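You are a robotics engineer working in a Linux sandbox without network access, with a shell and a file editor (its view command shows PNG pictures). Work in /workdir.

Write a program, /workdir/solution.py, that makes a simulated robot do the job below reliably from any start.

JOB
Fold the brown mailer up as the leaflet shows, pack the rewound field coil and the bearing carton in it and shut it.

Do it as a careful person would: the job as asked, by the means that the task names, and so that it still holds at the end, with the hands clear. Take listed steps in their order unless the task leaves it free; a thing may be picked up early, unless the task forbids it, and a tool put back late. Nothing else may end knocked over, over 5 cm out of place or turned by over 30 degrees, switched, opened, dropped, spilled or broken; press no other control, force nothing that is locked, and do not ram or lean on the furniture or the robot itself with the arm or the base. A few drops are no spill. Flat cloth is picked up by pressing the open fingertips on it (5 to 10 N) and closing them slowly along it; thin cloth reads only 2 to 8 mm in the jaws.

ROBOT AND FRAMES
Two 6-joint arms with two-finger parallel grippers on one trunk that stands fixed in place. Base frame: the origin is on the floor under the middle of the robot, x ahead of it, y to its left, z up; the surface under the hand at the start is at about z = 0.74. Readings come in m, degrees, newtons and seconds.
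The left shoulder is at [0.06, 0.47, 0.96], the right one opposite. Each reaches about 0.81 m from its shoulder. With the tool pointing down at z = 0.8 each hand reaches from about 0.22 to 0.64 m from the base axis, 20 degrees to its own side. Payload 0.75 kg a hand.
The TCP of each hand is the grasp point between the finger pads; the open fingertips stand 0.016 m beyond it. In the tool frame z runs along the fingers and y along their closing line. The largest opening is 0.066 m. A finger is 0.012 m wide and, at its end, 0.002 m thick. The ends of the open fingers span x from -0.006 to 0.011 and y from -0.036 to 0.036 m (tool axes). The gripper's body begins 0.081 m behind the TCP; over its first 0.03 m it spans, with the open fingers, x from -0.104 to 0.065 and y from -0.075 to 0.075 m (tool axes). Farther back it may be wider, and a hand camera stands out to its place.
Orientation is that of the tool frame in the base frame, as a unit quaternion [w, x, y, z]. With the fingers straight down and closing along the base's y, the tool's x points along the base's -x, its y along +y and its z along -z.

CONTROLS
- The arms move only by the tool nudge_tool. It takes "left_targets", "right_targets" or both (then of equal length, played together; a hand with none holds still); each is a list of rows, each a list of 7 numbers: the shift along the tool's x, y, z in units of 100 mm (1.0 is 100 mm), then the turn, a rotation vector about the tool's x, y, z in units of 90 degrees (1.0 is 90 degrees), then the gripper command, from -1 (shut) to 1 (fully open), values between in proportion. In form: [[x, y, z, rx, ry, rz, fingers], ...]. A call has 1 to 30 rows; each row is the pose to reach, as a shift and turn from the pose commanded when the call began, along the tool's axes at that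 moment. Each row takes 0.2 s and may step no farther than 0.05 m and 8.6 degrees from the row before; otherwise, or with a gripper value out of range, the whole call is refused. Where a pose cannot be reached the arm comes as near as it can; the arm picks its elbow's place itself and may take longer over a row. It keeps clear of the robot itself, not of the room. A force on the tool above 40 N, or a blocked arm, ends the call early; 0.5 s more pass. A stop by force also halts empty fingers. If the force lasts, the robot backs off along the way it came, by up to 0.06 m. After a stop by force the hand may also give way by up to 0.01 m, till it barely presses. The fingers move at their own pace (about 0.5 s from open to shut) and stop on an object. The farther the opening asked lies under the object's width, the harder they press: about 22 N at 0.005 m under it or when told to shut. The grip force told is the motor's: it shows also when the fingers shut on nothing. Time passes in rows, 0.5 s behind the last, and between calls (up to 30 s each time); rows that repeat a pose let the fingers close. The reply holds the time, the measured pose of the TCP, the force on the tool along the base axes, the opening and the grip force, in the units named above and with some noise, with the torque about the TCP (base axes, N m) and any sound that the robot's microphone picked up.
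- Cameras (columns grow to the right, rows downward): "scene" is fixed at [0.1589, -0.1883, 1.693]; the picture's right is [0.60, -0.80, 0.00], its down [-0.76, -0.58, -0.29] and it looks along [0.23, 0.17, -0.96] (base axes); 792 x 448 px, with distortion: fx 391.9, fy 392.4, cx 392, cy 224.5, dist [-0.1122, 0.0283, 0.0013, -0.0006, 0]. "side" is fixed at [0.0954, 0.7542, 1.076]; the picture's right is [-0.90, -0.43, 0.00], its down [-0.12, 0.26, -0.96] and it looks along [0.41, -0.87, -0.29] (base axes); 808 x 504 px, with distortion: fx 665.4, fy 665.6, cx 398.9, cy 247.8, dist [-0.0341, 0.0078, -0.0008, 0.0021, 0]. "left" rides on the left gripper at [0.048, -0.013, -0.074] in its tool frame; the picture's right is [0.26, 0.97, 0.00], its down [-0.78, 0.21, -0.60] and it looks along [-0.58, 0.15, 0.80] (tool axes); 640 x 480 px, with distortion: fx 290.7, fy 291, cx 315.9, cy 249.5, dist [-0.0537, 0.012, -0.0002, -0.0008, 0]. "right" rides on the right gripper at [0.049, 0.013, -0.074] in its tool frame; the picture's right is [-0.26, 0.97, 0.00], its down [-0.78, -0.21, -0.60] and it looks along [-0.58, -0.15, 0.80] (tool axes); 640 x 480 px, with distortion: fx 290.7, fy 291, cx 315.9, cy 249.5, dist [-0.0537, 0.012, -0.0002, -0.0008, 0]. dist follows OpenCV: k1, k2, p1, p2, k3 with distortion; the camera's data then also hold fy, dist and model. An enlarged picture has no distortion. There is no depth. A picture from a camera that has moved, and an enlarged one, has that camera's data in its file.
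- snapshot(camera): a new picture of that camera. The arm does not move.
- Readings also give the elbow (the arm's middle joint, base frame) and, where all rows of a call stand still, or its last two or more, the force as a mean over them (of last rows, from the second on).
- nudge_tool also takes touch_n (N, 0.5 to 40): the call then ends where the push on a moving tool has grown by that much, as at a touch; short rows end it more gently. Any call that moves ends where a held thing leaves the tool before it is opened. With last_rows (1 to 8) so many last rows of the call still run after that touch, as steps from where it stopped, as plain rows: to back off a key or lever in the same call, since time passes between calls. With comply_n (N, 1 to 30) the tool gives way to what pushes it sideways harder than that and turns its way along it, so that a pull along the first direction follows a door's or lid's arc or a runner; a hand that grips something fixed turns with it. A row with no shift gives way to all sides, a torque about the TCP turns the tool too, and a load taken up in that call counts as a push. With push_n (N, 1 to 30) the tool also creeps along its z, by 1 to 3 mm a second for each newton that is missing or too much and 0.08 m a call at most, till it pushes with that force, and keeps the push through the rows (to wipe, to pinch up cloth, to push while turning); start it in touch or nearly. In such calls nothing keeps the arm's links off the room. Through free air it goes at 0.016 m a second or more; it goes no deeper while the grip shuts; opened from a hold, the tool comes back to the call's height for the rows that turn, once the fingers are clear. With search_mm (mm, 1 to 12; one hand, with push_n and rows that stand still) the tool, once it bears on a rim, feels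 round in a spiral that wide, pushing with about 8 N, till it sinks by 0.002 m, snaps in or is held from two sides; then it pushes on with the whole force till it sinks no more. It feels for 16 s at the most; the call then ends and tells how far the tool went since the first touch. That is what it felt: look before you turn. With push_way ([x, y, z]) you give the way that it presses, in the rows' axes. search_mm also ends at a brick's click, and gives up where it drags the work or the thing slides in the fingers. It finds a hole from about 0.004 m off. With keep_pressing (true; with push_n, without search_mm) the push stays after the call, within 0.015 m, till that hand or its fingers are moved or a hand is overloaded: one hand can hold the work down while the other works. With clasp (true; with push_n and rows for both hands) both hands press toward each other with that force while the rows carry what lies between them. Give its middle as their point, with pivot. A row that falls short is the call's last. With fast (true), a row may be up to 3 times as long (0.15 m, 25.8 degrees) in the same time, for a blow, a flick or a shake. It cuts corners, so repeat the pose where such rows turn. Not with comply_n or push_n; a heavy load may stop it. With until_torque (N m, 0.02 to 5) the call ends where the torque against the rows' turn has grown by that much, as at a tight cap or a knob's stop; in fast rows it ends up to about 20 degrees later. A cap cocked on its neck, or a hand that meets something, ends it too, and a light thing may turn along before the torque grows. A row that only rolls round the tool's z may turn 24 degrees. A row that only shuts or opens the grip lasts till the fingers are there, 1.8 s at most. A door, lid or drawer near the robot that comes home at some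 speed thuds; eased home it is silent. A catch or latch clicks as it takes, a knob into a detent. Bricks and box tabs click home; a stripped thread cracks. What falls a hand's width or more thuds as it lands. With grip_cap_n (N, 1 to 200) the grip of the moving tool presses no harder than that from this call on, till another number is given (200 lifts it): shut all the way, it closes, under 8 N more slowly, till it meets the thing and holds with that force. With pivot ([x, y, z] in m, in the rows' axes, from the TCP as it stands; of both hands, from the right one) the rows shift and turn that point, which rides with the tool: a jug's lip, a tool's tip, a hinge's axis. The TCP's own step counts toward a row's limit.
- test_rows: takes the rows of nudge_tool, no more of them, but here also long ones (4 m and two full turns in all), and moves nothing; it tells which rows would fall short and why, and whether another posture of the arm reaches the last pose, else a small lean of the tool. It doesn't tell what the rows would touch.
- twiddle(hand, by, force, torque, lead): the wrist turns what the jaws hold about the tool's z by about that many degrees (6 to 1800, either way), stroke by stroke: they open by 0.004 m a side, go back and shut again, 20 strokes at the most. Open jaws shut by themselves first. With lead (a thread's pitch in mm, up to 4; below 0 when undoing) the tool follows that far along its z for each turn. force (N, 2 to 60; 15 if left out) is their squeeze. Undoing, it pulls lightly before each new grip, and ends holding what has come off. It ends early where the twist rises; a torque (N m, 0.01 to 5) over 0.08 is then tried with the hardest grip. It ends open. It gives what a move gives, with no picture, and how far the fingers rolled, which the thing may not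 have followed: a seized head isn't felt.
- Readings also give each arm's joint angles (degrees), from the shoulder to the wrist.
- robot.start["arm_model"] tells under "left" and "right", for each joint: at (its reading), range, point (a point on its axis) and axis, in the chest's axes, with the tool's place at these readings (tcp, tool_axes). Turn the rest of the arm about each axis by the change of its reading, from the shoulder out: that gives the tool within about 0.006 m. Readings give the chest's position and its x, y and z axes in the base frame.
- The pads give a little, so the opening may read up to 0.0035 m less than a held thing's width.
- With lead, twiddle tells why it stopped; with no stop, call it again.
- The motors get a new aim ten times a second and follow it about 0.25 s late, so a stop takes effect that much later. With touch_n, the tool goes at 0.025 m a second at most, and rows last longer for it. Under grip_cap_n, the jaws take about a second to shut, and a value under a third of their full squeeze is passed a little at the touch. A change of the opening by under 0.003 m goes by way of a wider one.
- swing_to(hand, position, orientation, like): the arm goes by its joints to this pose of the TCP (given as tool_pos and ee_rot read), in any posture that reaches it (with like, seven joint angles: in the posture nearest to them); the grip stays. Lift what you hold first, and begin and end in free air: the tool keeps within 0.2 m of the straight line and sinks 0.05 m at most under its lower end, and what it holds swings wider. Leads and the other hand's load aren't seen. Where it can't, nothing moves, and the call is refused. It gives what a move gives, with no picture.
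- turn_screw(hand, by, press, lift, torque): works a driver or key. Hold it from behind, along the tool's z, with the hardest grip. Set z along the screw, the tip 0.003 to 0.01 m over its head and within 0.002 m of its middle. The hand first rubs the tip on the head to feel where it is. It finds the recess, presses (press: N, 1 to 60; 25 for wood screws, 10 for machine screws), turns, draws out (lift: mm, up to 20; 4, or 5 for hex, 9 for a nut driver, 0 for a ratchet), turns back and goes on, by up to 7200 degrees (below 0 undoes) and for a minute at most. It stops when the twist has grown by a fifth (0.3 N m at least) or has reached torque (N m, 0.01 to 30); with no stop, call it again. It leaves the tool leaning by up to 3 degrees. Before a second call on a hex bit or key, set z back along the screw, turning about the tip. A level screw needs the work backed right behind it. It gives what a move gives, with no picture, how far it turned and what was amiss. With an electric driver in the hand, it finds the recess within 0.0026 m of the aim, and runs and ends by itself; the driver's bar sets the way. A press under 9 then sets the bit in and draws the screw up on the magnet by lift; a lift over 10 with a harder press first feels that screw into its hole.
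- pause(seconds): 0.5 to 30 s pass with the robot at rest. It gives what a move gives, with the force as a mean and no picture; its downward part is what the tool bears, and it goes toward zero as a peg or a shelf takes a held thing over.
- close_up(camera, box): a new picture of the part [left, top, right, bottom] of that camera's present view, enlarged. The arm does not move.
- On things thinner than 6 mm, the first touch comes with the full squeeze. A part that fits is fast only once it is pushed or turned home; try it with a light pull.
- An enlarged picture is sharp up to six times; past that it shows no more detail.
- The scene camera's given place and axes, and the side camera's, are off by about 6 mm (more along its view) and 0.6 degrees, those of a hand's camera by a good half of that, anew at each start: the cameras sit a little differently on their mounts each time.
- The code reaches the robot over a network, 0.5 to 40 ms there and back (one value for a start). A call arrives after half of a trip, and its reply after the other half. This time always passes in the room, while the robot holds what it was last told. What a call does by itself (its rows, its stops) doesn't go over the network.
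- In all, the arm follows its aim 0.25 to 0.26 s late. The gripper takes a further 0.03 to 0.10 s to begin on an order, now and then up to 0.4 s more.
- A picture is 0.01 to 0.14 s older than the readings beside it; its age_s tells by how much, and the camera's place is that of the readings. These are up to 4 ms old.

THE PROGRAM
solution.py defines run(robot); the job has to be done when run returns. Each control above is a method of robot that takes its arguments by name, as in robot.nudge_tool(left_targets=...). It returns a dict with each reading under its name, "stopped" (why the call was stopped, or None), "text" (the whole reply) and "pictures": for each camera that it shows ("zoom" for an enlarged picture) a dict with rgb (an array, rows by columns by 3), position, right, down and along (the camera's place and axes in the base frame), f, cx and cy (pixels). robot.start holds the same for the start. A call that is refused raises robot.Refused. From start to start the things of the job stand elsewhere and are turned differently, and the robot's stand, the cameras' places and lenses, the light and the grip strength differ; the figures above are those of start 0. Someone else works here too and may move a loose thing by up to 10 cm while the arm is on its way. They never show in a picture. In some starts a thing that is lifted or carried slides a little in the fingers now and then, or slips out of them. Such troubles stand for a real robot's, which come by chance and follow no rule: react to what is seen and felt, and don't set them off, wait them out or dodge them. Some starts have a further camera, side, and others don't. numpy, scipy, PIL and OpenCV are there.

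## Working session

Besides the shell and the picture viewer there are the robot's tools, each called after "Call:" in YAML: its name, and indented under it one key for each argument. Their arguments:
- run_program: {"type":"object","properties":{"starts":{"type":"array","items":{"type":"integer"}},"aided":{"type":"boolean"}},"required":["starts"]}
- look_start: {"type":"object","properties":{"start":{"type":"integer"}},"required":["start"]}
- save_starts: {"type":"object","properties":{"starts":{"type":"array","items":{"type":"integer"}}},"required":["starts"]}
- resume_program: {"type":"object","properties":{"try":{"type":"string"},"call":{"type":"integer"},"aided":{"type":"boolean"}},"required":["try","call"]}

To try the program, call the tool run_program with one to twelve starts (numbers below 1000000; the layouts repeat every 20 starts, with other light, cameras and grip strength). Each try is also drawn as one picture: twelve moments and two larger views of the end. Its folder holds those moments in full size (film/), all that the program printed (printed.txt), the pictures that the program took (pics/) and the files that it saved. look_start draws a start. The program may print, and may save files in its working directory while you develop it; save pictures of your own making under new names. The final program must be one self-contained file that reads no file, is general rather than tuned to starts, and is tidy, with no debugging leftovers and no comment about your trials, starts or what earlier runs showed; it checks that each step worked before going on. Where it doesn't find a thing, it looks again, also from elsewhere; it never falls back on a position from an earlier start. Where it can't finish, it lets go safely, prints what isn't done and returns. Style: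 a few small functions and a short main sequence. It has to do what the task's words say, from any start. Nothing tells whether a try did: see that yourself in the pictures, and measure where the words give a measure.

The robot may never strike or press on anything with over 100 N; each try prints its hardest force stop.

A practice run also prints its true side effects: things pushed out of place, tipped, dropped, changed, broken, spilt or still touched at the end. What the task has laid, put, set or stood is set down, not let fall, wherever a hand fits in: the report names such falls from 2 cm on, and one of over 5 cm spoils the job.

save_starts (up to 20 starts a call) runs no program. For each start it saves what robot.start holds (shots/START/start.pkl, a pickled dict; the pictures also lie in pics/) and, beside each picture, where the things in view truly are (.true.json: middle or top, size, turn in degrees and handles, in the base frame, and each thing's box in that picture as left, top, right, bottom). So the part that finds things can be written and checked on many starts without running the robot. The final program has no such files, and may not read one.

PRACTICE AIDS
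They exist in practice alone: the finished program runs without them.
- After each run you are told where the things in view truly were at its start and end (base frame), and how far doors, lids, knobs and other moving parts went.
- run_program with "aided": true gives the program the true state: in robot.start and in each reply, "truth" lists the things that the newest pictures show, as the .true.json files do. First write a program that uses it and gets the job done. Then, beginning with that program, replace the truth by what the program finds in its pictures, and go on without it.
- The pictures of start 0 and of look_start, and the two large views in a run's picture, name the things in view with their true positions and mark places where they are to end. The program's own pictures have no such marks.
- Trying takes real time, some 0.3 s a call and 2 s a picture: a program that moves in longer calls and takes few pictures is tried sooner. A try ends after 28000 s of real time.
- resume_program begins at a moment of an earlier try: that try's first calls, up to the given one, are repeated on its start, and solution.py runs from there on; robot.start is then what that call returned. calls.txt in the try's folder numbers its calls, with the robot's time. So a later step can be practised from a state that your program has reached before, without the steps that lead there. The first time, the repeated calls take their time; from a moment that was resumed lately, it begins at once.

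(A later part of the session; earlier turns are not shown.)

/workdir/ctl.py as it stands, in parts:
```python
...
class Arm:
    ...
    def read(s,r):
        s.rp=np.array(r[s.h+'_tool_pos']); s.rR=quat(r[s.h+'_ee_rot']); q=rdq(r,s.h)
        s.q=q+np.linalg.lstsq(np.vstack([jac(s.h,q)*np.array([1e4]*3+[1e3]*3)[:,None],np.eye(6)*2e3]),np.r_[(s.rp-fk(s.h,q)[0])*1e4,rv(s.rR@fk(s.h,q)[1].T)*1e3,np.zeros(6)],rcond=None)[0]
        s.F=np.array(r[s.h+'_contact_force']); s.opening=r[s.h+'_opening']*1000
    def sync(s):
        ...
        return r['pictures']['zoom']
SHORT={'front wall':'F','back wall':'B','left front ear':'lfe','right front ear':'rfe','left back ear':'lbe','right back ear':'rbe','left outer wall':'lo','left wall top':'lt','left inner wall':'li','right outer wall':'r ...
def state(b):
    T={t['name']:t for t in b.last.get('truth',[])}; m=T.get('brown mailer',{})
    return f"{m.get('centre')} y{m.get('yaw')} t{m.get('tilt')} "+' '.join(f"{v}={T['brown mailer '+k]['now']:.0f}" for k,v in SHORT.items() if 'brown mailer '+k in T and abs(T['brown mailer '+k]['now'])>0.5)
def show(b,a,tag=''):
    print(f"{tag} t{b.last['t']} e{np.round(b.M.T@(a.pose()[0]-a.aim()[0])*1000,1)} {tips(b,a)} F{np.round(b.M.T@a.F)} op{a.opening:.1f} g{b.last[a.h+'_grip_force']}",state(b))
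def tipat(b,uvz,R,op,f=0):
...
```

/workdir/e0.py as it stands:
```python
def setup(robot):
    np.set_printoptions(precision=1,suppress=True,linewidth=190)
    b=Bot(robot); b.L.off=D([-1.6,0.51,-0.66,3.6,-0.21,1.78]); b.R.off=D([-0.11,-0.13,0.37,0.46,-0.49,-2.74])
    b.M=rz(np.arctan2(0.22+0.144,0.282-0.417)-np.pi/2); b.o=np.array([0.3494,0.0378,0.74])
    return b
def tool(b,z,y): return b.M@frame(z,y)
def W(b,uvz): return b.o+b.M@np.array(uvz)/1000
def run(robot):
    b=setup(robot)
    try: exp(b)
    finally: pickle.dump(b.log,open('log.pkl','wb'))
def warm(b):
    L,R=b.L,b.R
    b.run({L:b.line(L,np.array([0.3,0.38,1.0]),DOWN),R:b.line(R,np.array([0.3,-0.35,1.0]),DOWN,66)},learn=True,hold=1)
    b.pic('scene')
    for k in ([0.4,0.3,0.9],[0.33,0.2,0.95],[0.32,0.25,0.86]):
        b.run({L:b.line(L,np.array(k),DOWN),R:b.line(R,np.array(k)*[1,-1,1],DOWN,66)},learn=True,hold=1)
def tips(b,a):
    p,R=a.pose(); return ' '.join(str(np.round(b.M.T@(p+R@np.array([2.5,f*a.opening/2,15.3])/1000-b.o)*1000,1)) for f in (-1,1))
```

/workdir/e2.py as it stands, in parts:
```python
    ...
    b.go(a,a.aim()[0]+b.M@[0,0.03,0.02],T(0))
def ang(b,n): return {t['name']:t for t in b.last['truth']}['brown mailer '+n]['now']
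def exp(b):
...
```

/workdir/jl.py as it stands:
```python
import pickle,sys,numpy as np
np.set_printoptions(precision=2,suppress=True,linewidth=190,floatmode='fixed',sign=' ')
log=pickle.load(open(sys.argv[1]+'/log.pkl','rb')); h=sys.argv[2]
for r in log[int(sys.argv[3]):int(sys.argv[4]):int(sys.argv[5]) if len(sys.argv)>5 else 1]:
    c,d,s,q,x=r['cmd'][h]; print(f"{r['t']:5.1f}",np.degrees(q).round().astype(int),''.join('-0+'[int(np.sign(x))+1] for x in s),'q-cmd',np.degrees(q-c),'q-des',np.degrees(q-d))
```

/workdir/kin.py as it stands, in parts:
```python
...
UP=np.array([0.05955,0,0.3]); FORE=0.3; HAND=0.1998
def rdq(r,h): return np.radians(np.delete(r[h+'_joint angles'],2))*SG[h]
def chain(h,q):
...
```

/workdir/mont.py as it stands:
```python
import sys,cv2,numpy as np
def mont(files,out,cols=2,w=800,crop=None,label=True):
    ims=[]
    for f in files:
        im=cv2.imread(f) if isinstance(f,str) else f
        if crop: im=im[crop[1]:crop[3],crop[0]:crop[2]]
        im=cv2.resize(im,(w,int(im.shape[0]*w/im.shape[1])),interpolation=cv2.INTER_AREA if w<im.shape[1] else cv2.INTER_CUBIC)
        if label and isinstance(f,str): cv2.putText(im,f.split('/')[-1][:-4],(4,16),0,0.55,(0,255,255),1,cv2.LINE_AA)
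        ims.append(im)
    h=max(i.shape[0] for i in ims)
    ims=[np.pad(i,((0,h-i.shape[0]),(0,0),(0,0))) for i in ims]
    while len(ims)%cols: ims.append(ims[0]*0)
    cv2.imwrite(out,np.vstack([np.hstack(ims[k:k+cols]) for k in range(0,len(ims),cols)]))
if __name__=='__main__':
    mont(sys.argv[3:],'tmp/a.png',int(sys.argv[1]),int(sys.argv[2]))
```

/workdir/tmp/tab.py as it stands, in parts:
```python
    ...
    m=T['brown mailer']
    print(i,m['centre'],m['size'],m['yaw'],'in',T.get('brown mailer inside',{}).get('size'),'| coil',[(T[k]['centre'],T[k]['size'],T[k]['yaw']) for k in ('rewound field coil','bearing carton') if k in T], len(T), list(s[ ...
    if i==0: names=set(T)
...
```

```bash
cd /workdir; ls runs/015_start0/pics/*.png | tail -8; python3 mont.py 2 900 $(ls runs/015_start0/pics/*zoom.png) $(ls runs/015_start0/pics/*side.png | tail -1)
```

```text
runs/015_start0/pics/000_side.png
runs/015_start0/pics/013_scene.png
runs/015_start0/pics/015_left.png
runs/015_start0/pics/016_side.png
runs/015_start0/pics/019_left.png
runs/015_start0/pics/020_zoom.png
runs/015_start0/pics/022_zoom.png
runs/015_start0/pics/025_zoom.png
```

View /workdir/tmp/a.png

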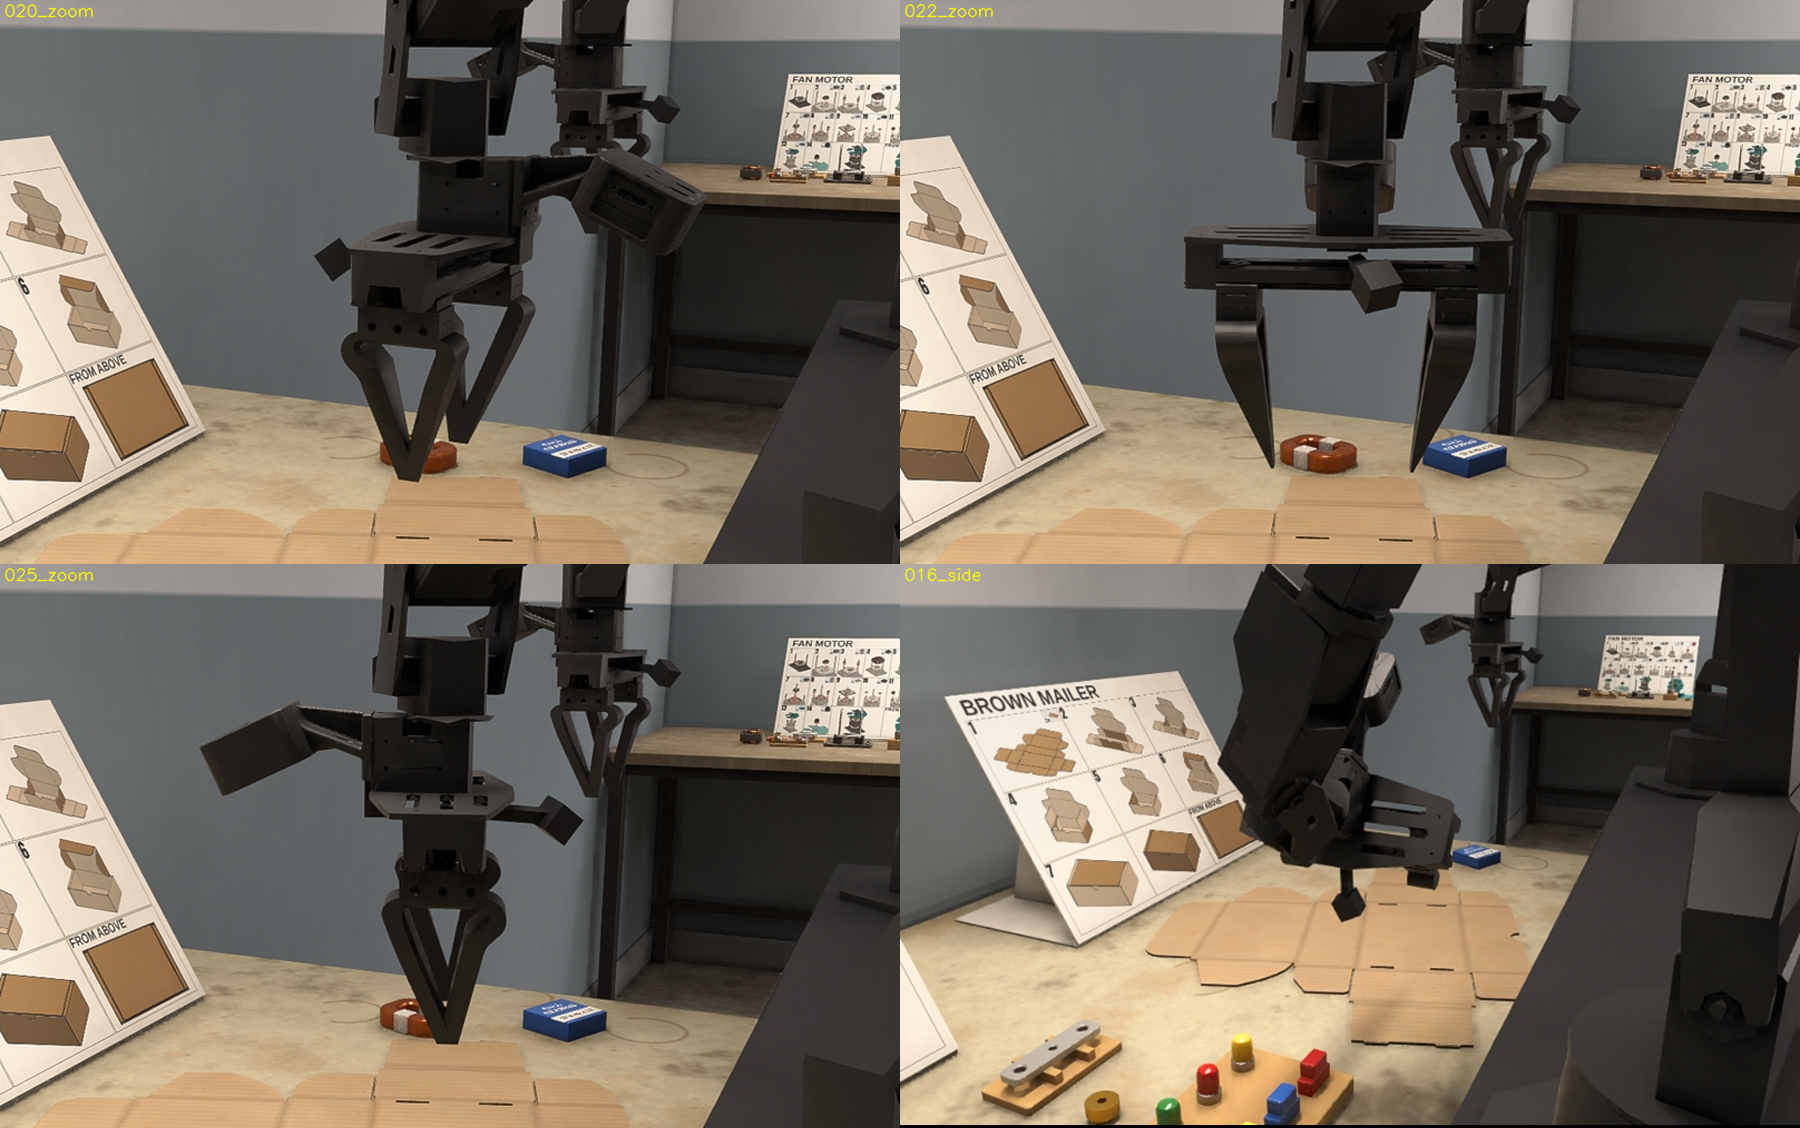

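```bash
cd /workdir; mkdir -p old src; mv ctl.py e1.py e2.py e3.py e0.py lib0.py jl.py old/
cat > src/a_arm.py <<'E'
"""Fold the brown mailer, pack the field coil and the bearing carton in it, and shut it.

Lengths are in mm. The mailer's frame has its origin under the middle of the floor panel, u toward
the lid, v to the left and z up. Moves are written for the left hand and mirrored for the right.
"""
import cv2
import numpy as np
from scipy.ndimage import map_coordinates
from scipy.optimize import least_squares
from scipy.spatial.transform import Rotation

rad = np.radians
X, Y, Z = np.eye(3)


class Trouble(Exception):
    """A step that could not be done."""


def turn(vector):
    return Rotation.from_rotvec(vector).as_matrix()


def rotvec(matrix):
    return Rotation.from_matrix(matrix).as_rotvec()


def about(axis, degrees):
    return turn(np.multiply(axis, rad(degrees)))


def cos(degrees):
    return np.cos(rad(degrees))


def sin(degrees):
    return np.sin(rad(degrees))


# ---------------------------------------------------------------- arms

UPPER_ARM, FOREARM, HAND = np.array([59.55, 0, 300]), 300, 199.8
LIMITS = rad([[-175, -104, 2, -175, -105, -175], [175, 70, 178, 175, 126, 175]])
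STIFFNESS = 1000 * np.array([43, 265, 227, 10.4, 60, 10.4])
TIP = np.array([2.5, 0, 15.3])
OPEN = 66
MIDDLE = np.array([350, 0, 850])


def chain(side, q):
    """The tool's place and axes, and each joint's place and axis."""
    shoulder = np.array([60, 470 * side, 960])
    waist = turn(Z * q[0])
    upper = waist @ turn(Y * q[1])
    fore = upper @ turn(Y * q[2])
    rolled = fore @ turn(Z * q[3])
    tool = rolled @ turn(Y * q[4]) @ turn(Z * q[5])
    elbow = shoulder + upper @ UPPER_ARM
    wrist = elbow + fore[:, 2] * FOREARM
    places = np.array([shoulder, shoulder, elbow, wrist, wrist, wrist])
    axes = np.array([Z, waist[:, 1], waist[:, 1], fore[:, 2], rolled[:, 1], tool[:, 2]])
    return wrist + tool[:, 2] * HAND, tool, places, axes


def forward(side, q):
    return chain(side, q)[:2]


def jacobian(side, q):
    p, _, places, axes = chain(side, q)
    return np.vstack([np.cross(axes, p - places).T, axes.T])


def inverse(side, p, R):
    w = p - R[:, 2] * HAND - [60, 470 * side, 960]
    upper, kink = np.linalg.norm(UPPER_ARM), np.arctan2(UPPER_ARM[0], UPPER_ARM[2])
    bend = np.arccos(np.clip((w @ w - upper ** 2 - FOREARM ** 2) / (2 * upper * FOREARM), -1, 1))
    waist = np.arctan2(w[1], w[0])
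    lift = np.arctan2(np.hypot(*w[:2]), w[2]) - np.arctan2(FOREARM * np.sin(bend), upper + FOREARM * np.cos(bend))
    W = (turn(Z * waist) @ turn(Y * (lift + bend))).T @ R
    return np.array([waist, lift - kink, bend + kink, np.arctan2(W[1, 2], W[0, 2]),
                     np.arccos(np.clip(W[2, 2], -1, 1)), np.arctan2(W[2, 1], -W[2, 0])])


def gap(a, b):
    """Shift and turn that lead from pose b to pose a."""
    return np.r_[a[0] - b[0], rotvec(a[1] @ b[1].T)]


class Arm:
    """One arm, with a running estimate of how its soft joints trail their commands.

    The estimate holds the error of the remembered command (6 numbers), each joint's friction
    band (6) and steady lag (6), and what the arm's weight adds to lag (3) and band (2).
    """

    def __init__(self, name, reply):
        self.name, self.side = name, 1 if name == "left" else -1
        self.offset, self.way, self.grip = np.zeros(6), np.zeros(6), OPEN
        self.state = np.r_[np.zeros(6), rad([.15, .7, .45, .25, .2, .2]), np.zeros(11)]
        self.doubt = np.diag(rad([0] * 6 + [.06, .2, .15, .1, .1, .1, .05, .2, .15, .05, .1, .05,
                                            .5, .3, .2, .2, .2]) ** 2)
        self.read(reply)
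        self.restart()

    def read(self, reply):
        q = rad(np.delete(reply[self.name + "_joint angles"], 2)) * [self.side * -1, 1, 1, self.side * -1, 1, self.side * -1]
        told = (1000 * np.array(reply[self.name + "_tool_pos"]),
                Rotation.from_quat(np.roll(reply[self.name + "_ee_rot"], -1)).as_matrix())
        weight = np.array([10] * 3 + [1000] * 3)
        self.q = q + np.linalg.lstsq(np.vstack([jacobian(self.side, q) * weight[:, None], 2000 * np.eye(6)]),
                                     np.r_[gap(told, forward(self.side, q)) * weight, np.zeros(6)], rcond=None)[0]
        self.opening = 1000 * reply[self.name + "_opening"]

    def restart(self):
        """Take up from where the arm stands, as the robot does after a stop."""
        self.goal, self.sent = self.q.copy(), forward(self.side, self.q)
        self.doubt[:6], self.doubt[:, :6] = 0, 0
        self.doubt[:6, :6] = np.diag([4] * 3 + [.01] * 3) ** 2

    def lag_terms(self, q, way):
        p, R, places, axes = chain(self.side, q)
        lever = -np.cross(axes, p - 120 * R[:, 2] - places)[:, 2] / [1, 500, 300, 1, 80, 1]
        weight = np.zeros((6, 5))
        weight[[1, 2, 4], [0, 1, 2]] = lever[[1, 2, 4]]
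        weight[[1, 2], [3, 4]] = way[1:3] * (1 - abs(lever[1:3]))
        return np.hstack([-np.diag(way), np.eye(6), weight])

    def command(self, q, way, force):
        """Joint command under which the arm comes to q and presses there with this force."""
        return q - self.lag_terms(q, way) @ self.state[6:] + jacobian(self.side, q)[:3].T @ force / STIFFNESS

    def learn(self, before):
        """Kalman update from a stop in free air."""
        moved = ((abs(self.q - before) > rad(.1)) | ((self.goal - self.q) * self.way > 0)) & (self.way != 0)
        here, J = forward(self.side, self.q), jacobian(self.side, self.q)
        carry = np.eye(6)
        carry[:3, 3:] = np.cross(here[0] - MIDDLE, np.eye(3))
        H = np.hstack([carry, J @ self.lag_terms(self.q, self.way)])
        noise = J * (rad([.05, .12, .1, .12, .1, .12]) * np.where(moved, 1, 8)) ** 2 @ J.T
        self.doubt += np.diag(rad([0] * 6 + [.005] * 6 + [.01, .03, .03, .02, .02, .02] + [0] * 5) ** 2)
        gain = self.doubt @ H.T @ np.linalg.inv(H @ self.doubt @ H.T + noise + np.diag([.2] * 3 + [.001] * 3) ** 2)
        self.state += gain @ (gap(here, self.sent) - H @ self.state)
        self.doubt -= gain @ H @ self.doubt
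        fix = carry @ self.state[:6]
        self.sent = self.sent[0] + fix[:3], turn(fix[3:]) @ self.sent[1]
        self.state[:6] = 0

    def joints(self, pose):
        q = inverse(self.side, *pose[:2]) - self.offset
        if (q < LIMITS[0]).any() or (q > LIMITS[1]).any():
            raise Trouble(f"a place is out of the {self.name} arm's reach")
        return q

    def actual(self):
        return (*forward(self.side, self.q + self.offset), self.grip)

    def aim(self):
        return (*forward(self.side, self.goal + self.offset), self.grip)

    def line(self, poses, step):
        """Joint rows along straight lines through the poses."""
        rows, (p0, R0, g0) = [], self.aim()
        for p, R, g in poses:
            w = rotvec(R0.T @ R)
            n = max(1, int(np.ceil(max(np.linalg.norm(p - p0) / step, np.linalg.norm(w) / rad(7.5)) - .01)))
            rows += [(self.joints((p0 + (p - p0) * t, R0 @ turn(w * t))), g) for t in np.arange(1, n + 1) / n]
            p0, R0 = p, R
        return rows


class Rig:
    """Both arms: turns lists of poses into calls of the robot."""

    def __init__(self, robot):
        self.robot, self.reply = robot, robot.start
        self.left, self.right = Arm("left", robot.start), Arm("right", robot.start)

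    def take(self, reply):
        self.reply = reply
        self.left.read(reply)
        self.right.read(reply)

    def send(self, plans, **options):
        """Play rows of (command, goal, way, grip), cut up into the steps that the robot takes."""
        rows, last = [], {arm: inverse(arm.side, *arm.sent) for arm in plans}
        for k in range(max(map(len, plans.values()))):
            row = {arm: plan[min(k, len(plan) - 1)] for arm, plan in plans.items()}
            steps = [gap(forward(arm.side, row[arm][0]), forward(arm.side, last[arm])) for arm in plans]
            n = max(1, *(int(np.ceil(max(np.linalg.norm(s[:3]) / 46, np.linalg.norm(s[3:]) / rad(8.1)))) for s in steps))
            rows += [{arm: (last[arm] + (row[arm][0] - last[arm]) * j / n, *row[arm][1:]) for arm in plans}
                     for j in range(1, n + 1)]
            last = {arm: row[arm][0] for arm in plans}
        for first in range(0, len(rows), 30):
            targets = {arm.name + "_targets": [] for arm in plans}
            for arm in plans:
                p0, R0 = arm.sent
                for row in rows[first:first + 30]:
                    command, arm.goal, arm.way, arm.grip = row[arm]
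                    p, R = arm.sent = forward(arm.side, command)
                    targets[arm.name + "_targets"].append(
                        np.r_[R0.T @ (p - p0) / 100, rotvec(R0.T @ R) / rad(90), 2 * arm.grip / OPEN - 1].tolist())
            self.take(self.robot.nudge_tool(**targets, **options))
            if self.reply["stopped"] or any("out of reach" in key for key in self.reply):
                for arm in plans:
                    arm.restart()
                return False
        return True

    def play(self, paths, press=0, rest=False, free=False, **options):
        """Follow joint rows. press: N downward; rest: end with the joints' friction unloaded;
        free: the path ends in free air, where the arms' lag can be learned."""
        plans, force = {}, -Z * press
        for arm, rows in paths.items():
            way, mark, plans[arm] = arm.way, arm.q, []
            for q, grip in rows + rows[-1:] * free:
                moves = abs(q - mark) > rad(.04)
                way, mark = np.where(moves, np.sign(q - mark), way), np.where(moves, q, mark)
                plans[arm].append((arm.command(q, way, force), q, way, grip))
            if rest:
                plans[arm].append((arm.command(q, 0 * way, force), q, 0 * way, grip))
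        before = {arm: arm.q for arm in paths}
        done = self.send(plans, **options)
        for arm in paths if done and free else ():
            arm.learn(before[arm])
        return done

    def move(self, arm, *poses, step=40, **options):
        return self.play({arm: arm.line(poses, step)}, **options)

    def swing(self, targets):
        """Go through free air by the joints, both arms at once if both are given."""
        paths = {}
        for arm, pose in targets.items():
            q = arm.joints(pose)
            steps = jacobian(arm.side, (q + arm.goal) / 2) @ (q - arm.goal)
            n = 1 + int(max(np.linalg.norm(steps[:3]) / 42, np.linalg.norm(steps[3:]) / rad(7.4)))
            paths[arm] = [(arm.goal + (q - arm.goal) * k / n, pose[2]) for k in range(1, n + 1)]
        return self.play(paths, free=True, grip_cap_n=200)

    def reach(self, arm, *poses, within=.8, step=40):
        """Move through free air and trim the last pose until the arm truly stands there."""
        self.move(arm, *poses, step=step, free=True)
        for _ in range(3):
            if np.linalg.norm(arm.actual()[0] - poses[-1][0]) < within:
                break
            self.move(arm, poses[-1], free=True)

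    def jaws(self, arm, opening, **options):
        return self.move(arm, (*arm.aim()[:2], opening), **options)

    def wait(self, seconds):
        self.take(self.robot.pause(seconds=seconds))
E
cat > src/b_box.py <<'E'


# ---------------------------------------------------------------- the mailer

CARD = 3
EAR = [(59.6, 90), (118, 90), (116, 116.7), (101, 142), (63.5, 142), (59.6, 139)]
WING = [(123, 82), (222.5, 82), (203.5, 136), (169, 136), (153, 125), (138, 112), (128.5, 99.5), (124.5, 90)]
TUCK = [(228.6, 77.5), (266, 77.5), (274, 76), (280.4, 71.5), (284.9, 65), (286.5, 57)]


def band(u0, u1, v0, v1):
    return [(u0, v0), (u1, v0), (u1, v1), (u0, v1)]


def die_cut():
    """Each panel's parent, a point on its crease, the crease's axis and its outline on the flat blank."""
    panels = {"floor": (None, (0, 0), X, band(-56.5, 56.5, -93.3, 93.3)),
              "front": ("floor", (-56.5, 0), Y, band(-119.5, -56.5, -90, 90)),
              "back": ("floor", (56.5, 0), -Y, band(56.5, 119.5, -90, 90)),
              "lid": ("back", (119.5, 0), -Y, band(119.5, 228.6, -82, 82)),
              "tuck": ("lid", (228.6, 0), -Y, [(u, -v) for u, v in TUCK] + TUCK[::-1])}
    for name, s in ("left ", 1), ("right ", -1):
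        for part, parent, v, outline in (
                ("front ear", "front", 90, [(-u, v) for u, v in EAR[::-1]]), ("back ear", "back", 90, EAR),
                ("wing", "lid", 82, WING), ("outer", "floor", 93.3, band(-58, 58, 93.3, 156.3)),
                ("top", name + "outer", 156.3, band(-54, 54, 156.3, 163.1)),
                ("inner", name + "top", 163.1, [(-54, 163.1), (54, 163.1), (51, 224.2), (-51, 224.2)])):
            panels[name + part] = parent, (0, s * v), s * X, [(a, s * b) for a, b in outline[::s]]
    return panels


PANELS = die_cut()


class Mailer:
    """Where the mailer lies and how far each crease is folded (degrees)."""

    def __init__(self, origin, heading):
        self.origin, self.heading, self.folds = np.array(origin, float), heading, dict.fromkeys(PANELS, 0.)

    def frames(self):
        """For each panel, the turn and shift that carry it from the flat blank to its place."""
        frames = {None: (about(Z, self.heading), self.origin)}
        for name, (parent, point, axis, _) in PANELS.items():
            (R, p), crease = frames[parent], np.r_[point, CARD / 2]
            folded = R @ about(axis, self.folds[name])
            frames[name] = folded, p + (R - folded) @ crease
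        return frames

    def pose(self, arm, place, roll, lean=0, pitch=0, grip=0, finger=0):
        """The pose that puts a fingertip at a place given for the left side.

        The hand, pointing down, has its camera at the bearing `roll` from u; then it leans
        toward its own side and pitches toward the robot. finger: 1 or -1 along the left
        tool's y, or 0 for midway between both.
        """
        s, M = arm.side, about(Z, self.heading)
        R = M @ about(Y, -pitch) @ about(X, -s * lean) @ about(Z, s * roll) @ np.diag([1, -1, -1])
        return self.origin + M @ np.multiply(place, [1, s, 1]) - R @ (TIP + Y * s * finger * grip / 2), R, grip
E
cat > rep.py <<'E'
"""Offline stand-in for the robot, from my own measurements; for checking paths only."""
import mujoco,numpy as np,cv2,sys,pickle,copy
from scipy.spatial.transform import Rotation as Rot
from scipy.spatial import ConvexHull
G={}; exec(open('/workdir/src/a_arm.py').read()+open('/workdir/src/b_box.py').read(),G)
PANELS,forward,inverse=G['PANELS'],G['forward'],G['inverse']
f=lambda a:' '.join(f'{x:.5f}' for x in np.ravel(a))
LONG={'floor':'brown mailer','front':'front wall','back':'back wall','lid':'lid','tuck':'tuck flap','wing':'lid wing','outer':'outer wall','top':'wall top','inner':'inner wall'}
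def longname(n):
    if n=='floor': return 'brown mailer'
    w=n.split(' ',1); return 'brown mailer '+(LONG[n] if len(w)==1 else w[0]+' '+LONG.get(w[1],w[1]))
def xml(P):
    A=[]
    def mesh(n,v): A.append(f'<mesh name="{n}" vertex="{f(np.array(v)/1000)}"/>')
    def box(n,lo,hi,x=''): lo,hi=np.array(lo)/1e3,np.array(hi)/1e3; return f'<geom name="{n}" type="box" pos="{f((lo+hi)/2)}" size="{f(abs(hi-lo)/2)}" {x}/>'
    def panel(n):
        par,pt,ax,o=PANELS[n]; o=np.array(o,float); x=f'class="card"'
        if n=='floor':
            g=box(n,[-56.5,-84.4,0],[56.5,84.4,3],x)
            for s in (1,-1):
                g+=box(f'floor{s}',[-56.5,s*89,0],[56.5,s*93.3,3],x)
                for a,b in ((-56.5,-41.7),(-17.8,17.8),(41.7,56.5)): g+=box(f'floor{s}{a}',[a,s*84.4,0],[b,s*89,3],x)
            j='<freejoint name="floor"/>'
        else:
            c=np.r_[pt,1.5]; mesh(n,[(*p,z) for p in o for z in (0,3)]); g=f'<geom name="{n}" type="mesh" mesh="{n}" {x}/>'
            L=np.ptp(o[abs((o-pt)@np.array([abs(ax[1]),abs(ax[0])]))<1e-6]@abs(ax[:2]))/1000; k=P['k']*L
            j=f'<joint name="{n}" pos="{f(c/1000)}" axis="{f(ax)}" stiffness="{k}" damping="{k*0.03}" armature="2e-6" range="-90 176"/>'
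            if 'inner' in n:
                s=np.sign(pt[1])
                for a in (1,-1): g+=box(f'{n} tab{a}',[a*19,s*224.2,0],[a*39,s*226.5,3],x)
        return f'<body name="{n}">{j}{g}'+''.join(panel(c) for c in PANELS if PANELS[c][0]==n)+'</body>'
    def arm(n,s):
        K=G['STIFFNESS']/1000; db=np.radians([.13,.7,.45,.22,.2,.15]); h=199.8+15.3; out=''
        J=lambda i,ax:f'<joint name="{n}{i}" axis="{ax}" damping="{K[i]*0.09}" armature="{K[i]*0.002}" frictionloss="{K[i]*db[i]}"/><inertial pos="0 0 0.05" mass="0.3" diaginertia=".001 .001 .001"/>'
        g=box(n+'-rail',[-19,-76,h-111],[21,76,h-84],'class="hand"')+box(n+'-cube',[40,-13*s-13,h-100],[65,-13*s+13,h-74],'class="hand"')+box(n+'-motor',[-30,-15,h-150],[20,15,h-111],'class="hand"')+box(n+'-d405',[-104,-22,h-155],[-30,22,h-110],'class="hand"')+box(n+'-wrist',[-30,-30,-25],[30,30,h-150],'class="hand"')
        for k in (1,-1):
            mesh(f'{n}f{k}',[(x,k*y,h-z) for z,xs,ys in ((0,(-2.5,7.5),(0,1.6)),(58,(-23,25),(4,26)),(84,(-16,18),(5,25))) for x in xs for y in ys])
            g+=f'<body gravcomp="1"><joint name="{n}g{k}" type="slide" axis="0 {k} 0" range="0 0.033" damping="60" armature="0.3"/><inertial pos="0 0 0.15" mass="0.05" diaginertia="1e-4 1e-4 1e-4"/><geom name="{n}-finger{k}" type="mesh" mesh="{n}f{k}" class="hand" friction="{P["mu"]}" contype="{2 if s>0 else 4}" conaffinity="{5 if s>0 else 3}"/></body>'
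        g=g.replace('class="hand"/>',f'class="hand" contype="{2 if s>0 else 4}" conaffinity="{5 if s>0 else 3}"/>'); B='<body gravcomp="1"'
        fore=f'<geom name="{n}-forearm" type="capsule" fromto="0 0 0 0 0 .26" size=".03" class="hand" contype="{2 if s>0 else 4}" conaffinity="{5 if s>0 else 3}"/>'
        return f'{B} pos=".06 {.47*s} .96">{J(0,"0 0 1")}{B}>{J(1,"0 1 0")}{B} pos=".05955 0 .3">{J(2,"0 1 0")}{fore}{B} pos="0 0 .3">{J(3,"0 0 1")}{B}>{J(4,"0 1 0")}{B}>{J(5,"0 0 1")}{g}'+'</body>'*6
    W=panel('floor')+arm('left',1)+arm('right',-1)+box('table',[P['edge'],-450,700],[900,700,740])+box('slab',[-200,-600,835],[160,600,875])
    W+=f'<geom name="leaflet" type="box" pos="{P["leaf"]/1000+0.065} 0 0.86" size=".002 .2 .135" euler="0 28 0"/>'
    for n,sz,m,p in (('rewound field coil',(31,23,8.5),.12,P['coil']),('bearing carton',(25,25,8.5),.07,P['carton'])):
        W+=f'<body name="{n}" pos="{p[0]/1000} {p[1]/1000} .7486" euler="0 0 {p[2]}"><freejoint/><geom name="{n}" type="box" size="{f(np.array(sz)/1000)}" mass="{m}" rgba=".2 .3 .8 1"/></body>'
    act=''.join(f'<position name="{n}{i}" joint="{n}{i}" kp="{G["STIFFNESS"][i]/1000}"/>' for n in('left','right') for i in range(6))+''.join(f'<position joint="{n}g1" kp="17000" forcerange="-44 44"/>' for n in('left','right'))
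    eq=''.join(f'<joint joint1="{n}g1" joint2="{n}g-1" solref=".004 1" solimp=".99 .999 .001"/>' for n in('left','right'))
    return f'''<mujoco><option timestep="0.001" cone="elliptic" impratio="10" integrator="implicitfast" noslip_iterations="{P['noslip']}"><flag multiccd="enable"/></option>
<default><geom friction="{P['mc']}" solref=".003 1" solimp=".97 .995 .001" rgba=".7 .7 .6 1"/><default class="card"><geom density="{P['rho']}" rgba=".8 .6 .4 1"/></default><default class="hand"><geom mass="0" rgba=".3 .3 .3 1"/></default></default>
<asset>{"".join(A)}</asset><worldbody>{W}</worldbody><actuator>{act}</actuator><equality>{eq}</equality>
<contact>{"".join(f'<exclude body1="{s} outer" body2="{s} inner"/>' for s in("left","right"))}</contact></mujoco>'''
class Robot:
    class Refused(Exception): pass
    def __init__(s,**kw):
        P=s.P=dict(dict(k=0.4,rho=160,mu=1.2,mc=0.5,noslip=0,x=335,y=30,a=0,edge=170,leaf=660,coil=(470,-260,20),carton=(350,-290,40)),**kw)
        s.m=m=mujoco.MjModel.from_xml_string(xml(P)); s.d=d=mujoco.MjData(m)
        d.qpos[:7]=[P['x']/1000,P['y']/1000,.7401,np.cos(np.radians(P['a']/2)),0,0,np.sin(np.radians(P['a']/2))]
        s.cmd={}; s.jq={}
        for i,(n,sd,p) in enumerate((('left',1,[337,104,1040]),('right',-1,[368,-263,975]))):
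            s.cmd[n]=(np.array(p,float),np.diag([-1.,1,-1])); q=inverse(sd,*s.cmd[n]); s.jq[n]=[m.joint(f'{n}{k}').qposadr[0] for k in range(6)]
            d.qpos[s.jq[n]]=q; d.ctrl[6*i:6*i+6]=q; d.ctrl[12+i]=.033
            for k in (1,-1): d.joint(f'{n}g{k}').qpos=.033
        s.aim=d.ctrl.copy(); s.hq=[m.joint(n).qposadr[0] for n in PANELS if n!='floor']; s.rest=np.zeros(len(s.hq)); s.seen={}; s.shots=[]; s.q4=180; s.film=None
        s.step(.1); s.start=s.reply()
    def step(s,T,to=None):
        m,d=s.m,s.d; a0=s.aim.copy(); n=int(round(T/.02))
        for k in range(n):
            if to is not None: s.aim=a0+(to-a0)*(k+1)/n; s.aim[12:]=to[12:]
            d.ctrl[:12]+=(s.aim[:12]-d.ctrl[:12])*.2; d.ctrl[12:]+=np.clip(s.aim[12:]-d.ctrl[12:],-.0014,.0014)
            mujoco.mj_step(m,d,20); th=d.qpos[s.hq]; y=np.radians(13); r=s.rest
            r=np.maximum(r,.57*(th-y)); t=.668*(th-y); r=np.where(t>r,r+(t-r)*.02/8,r)
            el=y+.75*abs(r); r=np.where(r-th>np.where(th<r*.5,y,y+.3*abs(r)),r-.02*np.maximum(r-th-y,0),r)
            s.rest=r; m.qpos_spring[s.hq]=r
            for c in range(d.ncon):
                g=[m.geom(i).name for i in d.contact[c].geom]
                if any('-' in x and x[:2] in('le','ri') and 'tab' not in x[-6:] for x in g) or 'leaflet' in g:
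                    F=np.zeros(6); mujoco.mj_contactForce(m,d,c,F); key=' / '.join(sorted(x if x[:5]!='floor' else 'floor' for x in g)); s.seen[key]=max(s.seen.get(key,0),F[0])
        s.q4=min(s.q4,*np.degrees(d.ctrl[[4,10]]))
    def reply(s):
        d=s.d; r=dict(stopped=None,t=round(d.time,1),pictures={})
        for n,sd in (('left',1),('right',-1)):
            q=d.qpos[s.jq[n]]; p,R=forward(sd,q)
            r.update({n+'_tool_pos':p/1000,n+'_ee_rot':np.roll(Rot.from_matrix(R).as_quat(),1),n+'_joint angles':np.insert(np.degrees(q)*[-sd,1,1,-sd,1,-sd],2,0),n+'_opening':2*d.joint(n+'g1').qpos[0],n+'_contact_force':[0,0,0],n+'_grip_force':0})
        T=[]
        for n,(par,pt,ax,o) in PANELS.items():
            b=d.body(n); R=b.xmat.reshape(3,3); o=np.array(o); T.append(dict(name=longname(n),centre=b.xpos+R@np.r_[(o.min(0)+o.max(0))/2,1.5]/1000,yaw=np.degrees(np.arctan2(R[1,0],R[0,0]))-90,tilt=np.degrees(np.arccos(R[2,2])),now=0 if n=='floor' else np.degrees(d.joint(n).qpos[0])))
        for n in ('rewound field coil','bearing carton'):
            b=d.body(n); T.append(dict(name=n,centre=b.xpos.copy(),yaw=np.degrees(np.arctan2(b.xmat[3],b.xmat[0]))))
        r['truth']=T; return r
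    def nudge_tool(s,left_targets=None,right_targets=None,grip_cap_n=None,**kw):
        base=dict(s.cmd); rows=dict(left=left_targets,right=right_targets)
        for k in range(len(left_targets or right_targets)):
            to=s.aim.copy()
            for i,(n,sd) in enumerate((('left',1),('right',-1))):
                if not rows[n]: continue
                r=np.array(rows[n][k]); p,R=base[n]; new=(p+R@r[:3]*100,R@Rot.from_rotvec(r[3:6]*np.pi/2).as_matrix()); e=G['gap'](new,s.cmd[n])
                if np.linalg.norm(e[:3])>50 or np.linalg.norm(e[3:])>np.radians(8.6): raise s.Refused('step')
                s.cmd[n]=new; to[6*i:6*i+6]=inverse(sd,*new); to[12+i]=(r[6]+1)*.0165-(.002 if r[6]<-.99 else 0)
                if grip_cap_n: s.m.actuator_forcerange[12+i]=[-2*min(22,grip_cap_n),44]
            s.step(.2,to)
            if s.film is not None and k%s.film==0: s.shot()
        s.step(.5); return s.reply()
    def pause(s,seconds): s.step(seconds); return s.reply()
    def snapshot(s,camera): return dict(s.reply(),pictures={camera:None})
    def save(s): return pickle.dumps((s.d,s.cmd,s.aim,s.rest,s.m.actuator_forcerange.copy()))
    def load(s,b): s.d,s.cmd,s.aim,s.rest,s.m.actuator_forcerange[:]=pickle.loads(b); s.m.qpos_spring[s.hq]=s.rest; s.start=s.reply()
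    def shot(s,tag='',views=((200,25),),size=420,span=.42):
        m,d=s.m,s.d; ims=[]; c=d.body('floor').xpos+[0,0,.08]
        for az,el in getattr(s,'views',views):
            V=(G['about'](G['Z'],az)@G['about'](G['Y'],-el))[:,[1,2,0]]; im=np.full((size,size,3),235,'u1'); zb=np.full((size,size),-9.)
            for g in range(m.ngeom):
                if m.geom(g).name in('table','slab','leaflet') or m.geom_type[g]==3: continue
                v=m.mesh_vert[m.mesh_vertadr[m.geom_dataid[g]]:][:m.mesh_vertnum[m.geom_dataid[g]]] if m.geom_type[g]==7 else np.array([(a,b,e) for a in(-1,1) for b in(-1,1) for e in(-1,1)])*m.geom_size[g]
                v=(v@d.geom_xmat[g].reshape(3,3).T+d.geom_xpos[g]-c)@V*size/getattr(s,'span',span)*[1,-1,1]+[size/2,size/2,0]; H=ConvexHull(v)
                for t,e in zip(H.simplices,H.equations):
                    if e[2]<.02: continue
                    k=np.zeros((size,size),'u1'); cv2.fillConvexPoly(k,np.round(v[t,:2]).astype('i4'),1); y,x=np.nonzero(k); z=np.clip(-(e[0]*x+e[1]*y+e[3])/e[2],v[t,2].min(),v[t,2].max())/1000; ok=z>zb[y,x]
                    zb[y[ok],x[ok]]=z[ok]; im[y[ok],x[ok]]=m.geom_rgba[g,2::-1]*255*(.62+.38*(e[:3]@[.45,-.75,.48]))
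            cv2.putText(im,f'{d.time:.1f} {tag}',(4,14),0,.45,(0,0,160),1); ims.append(im)
        s.shots+=ims
E
```

```text
(no output)
```

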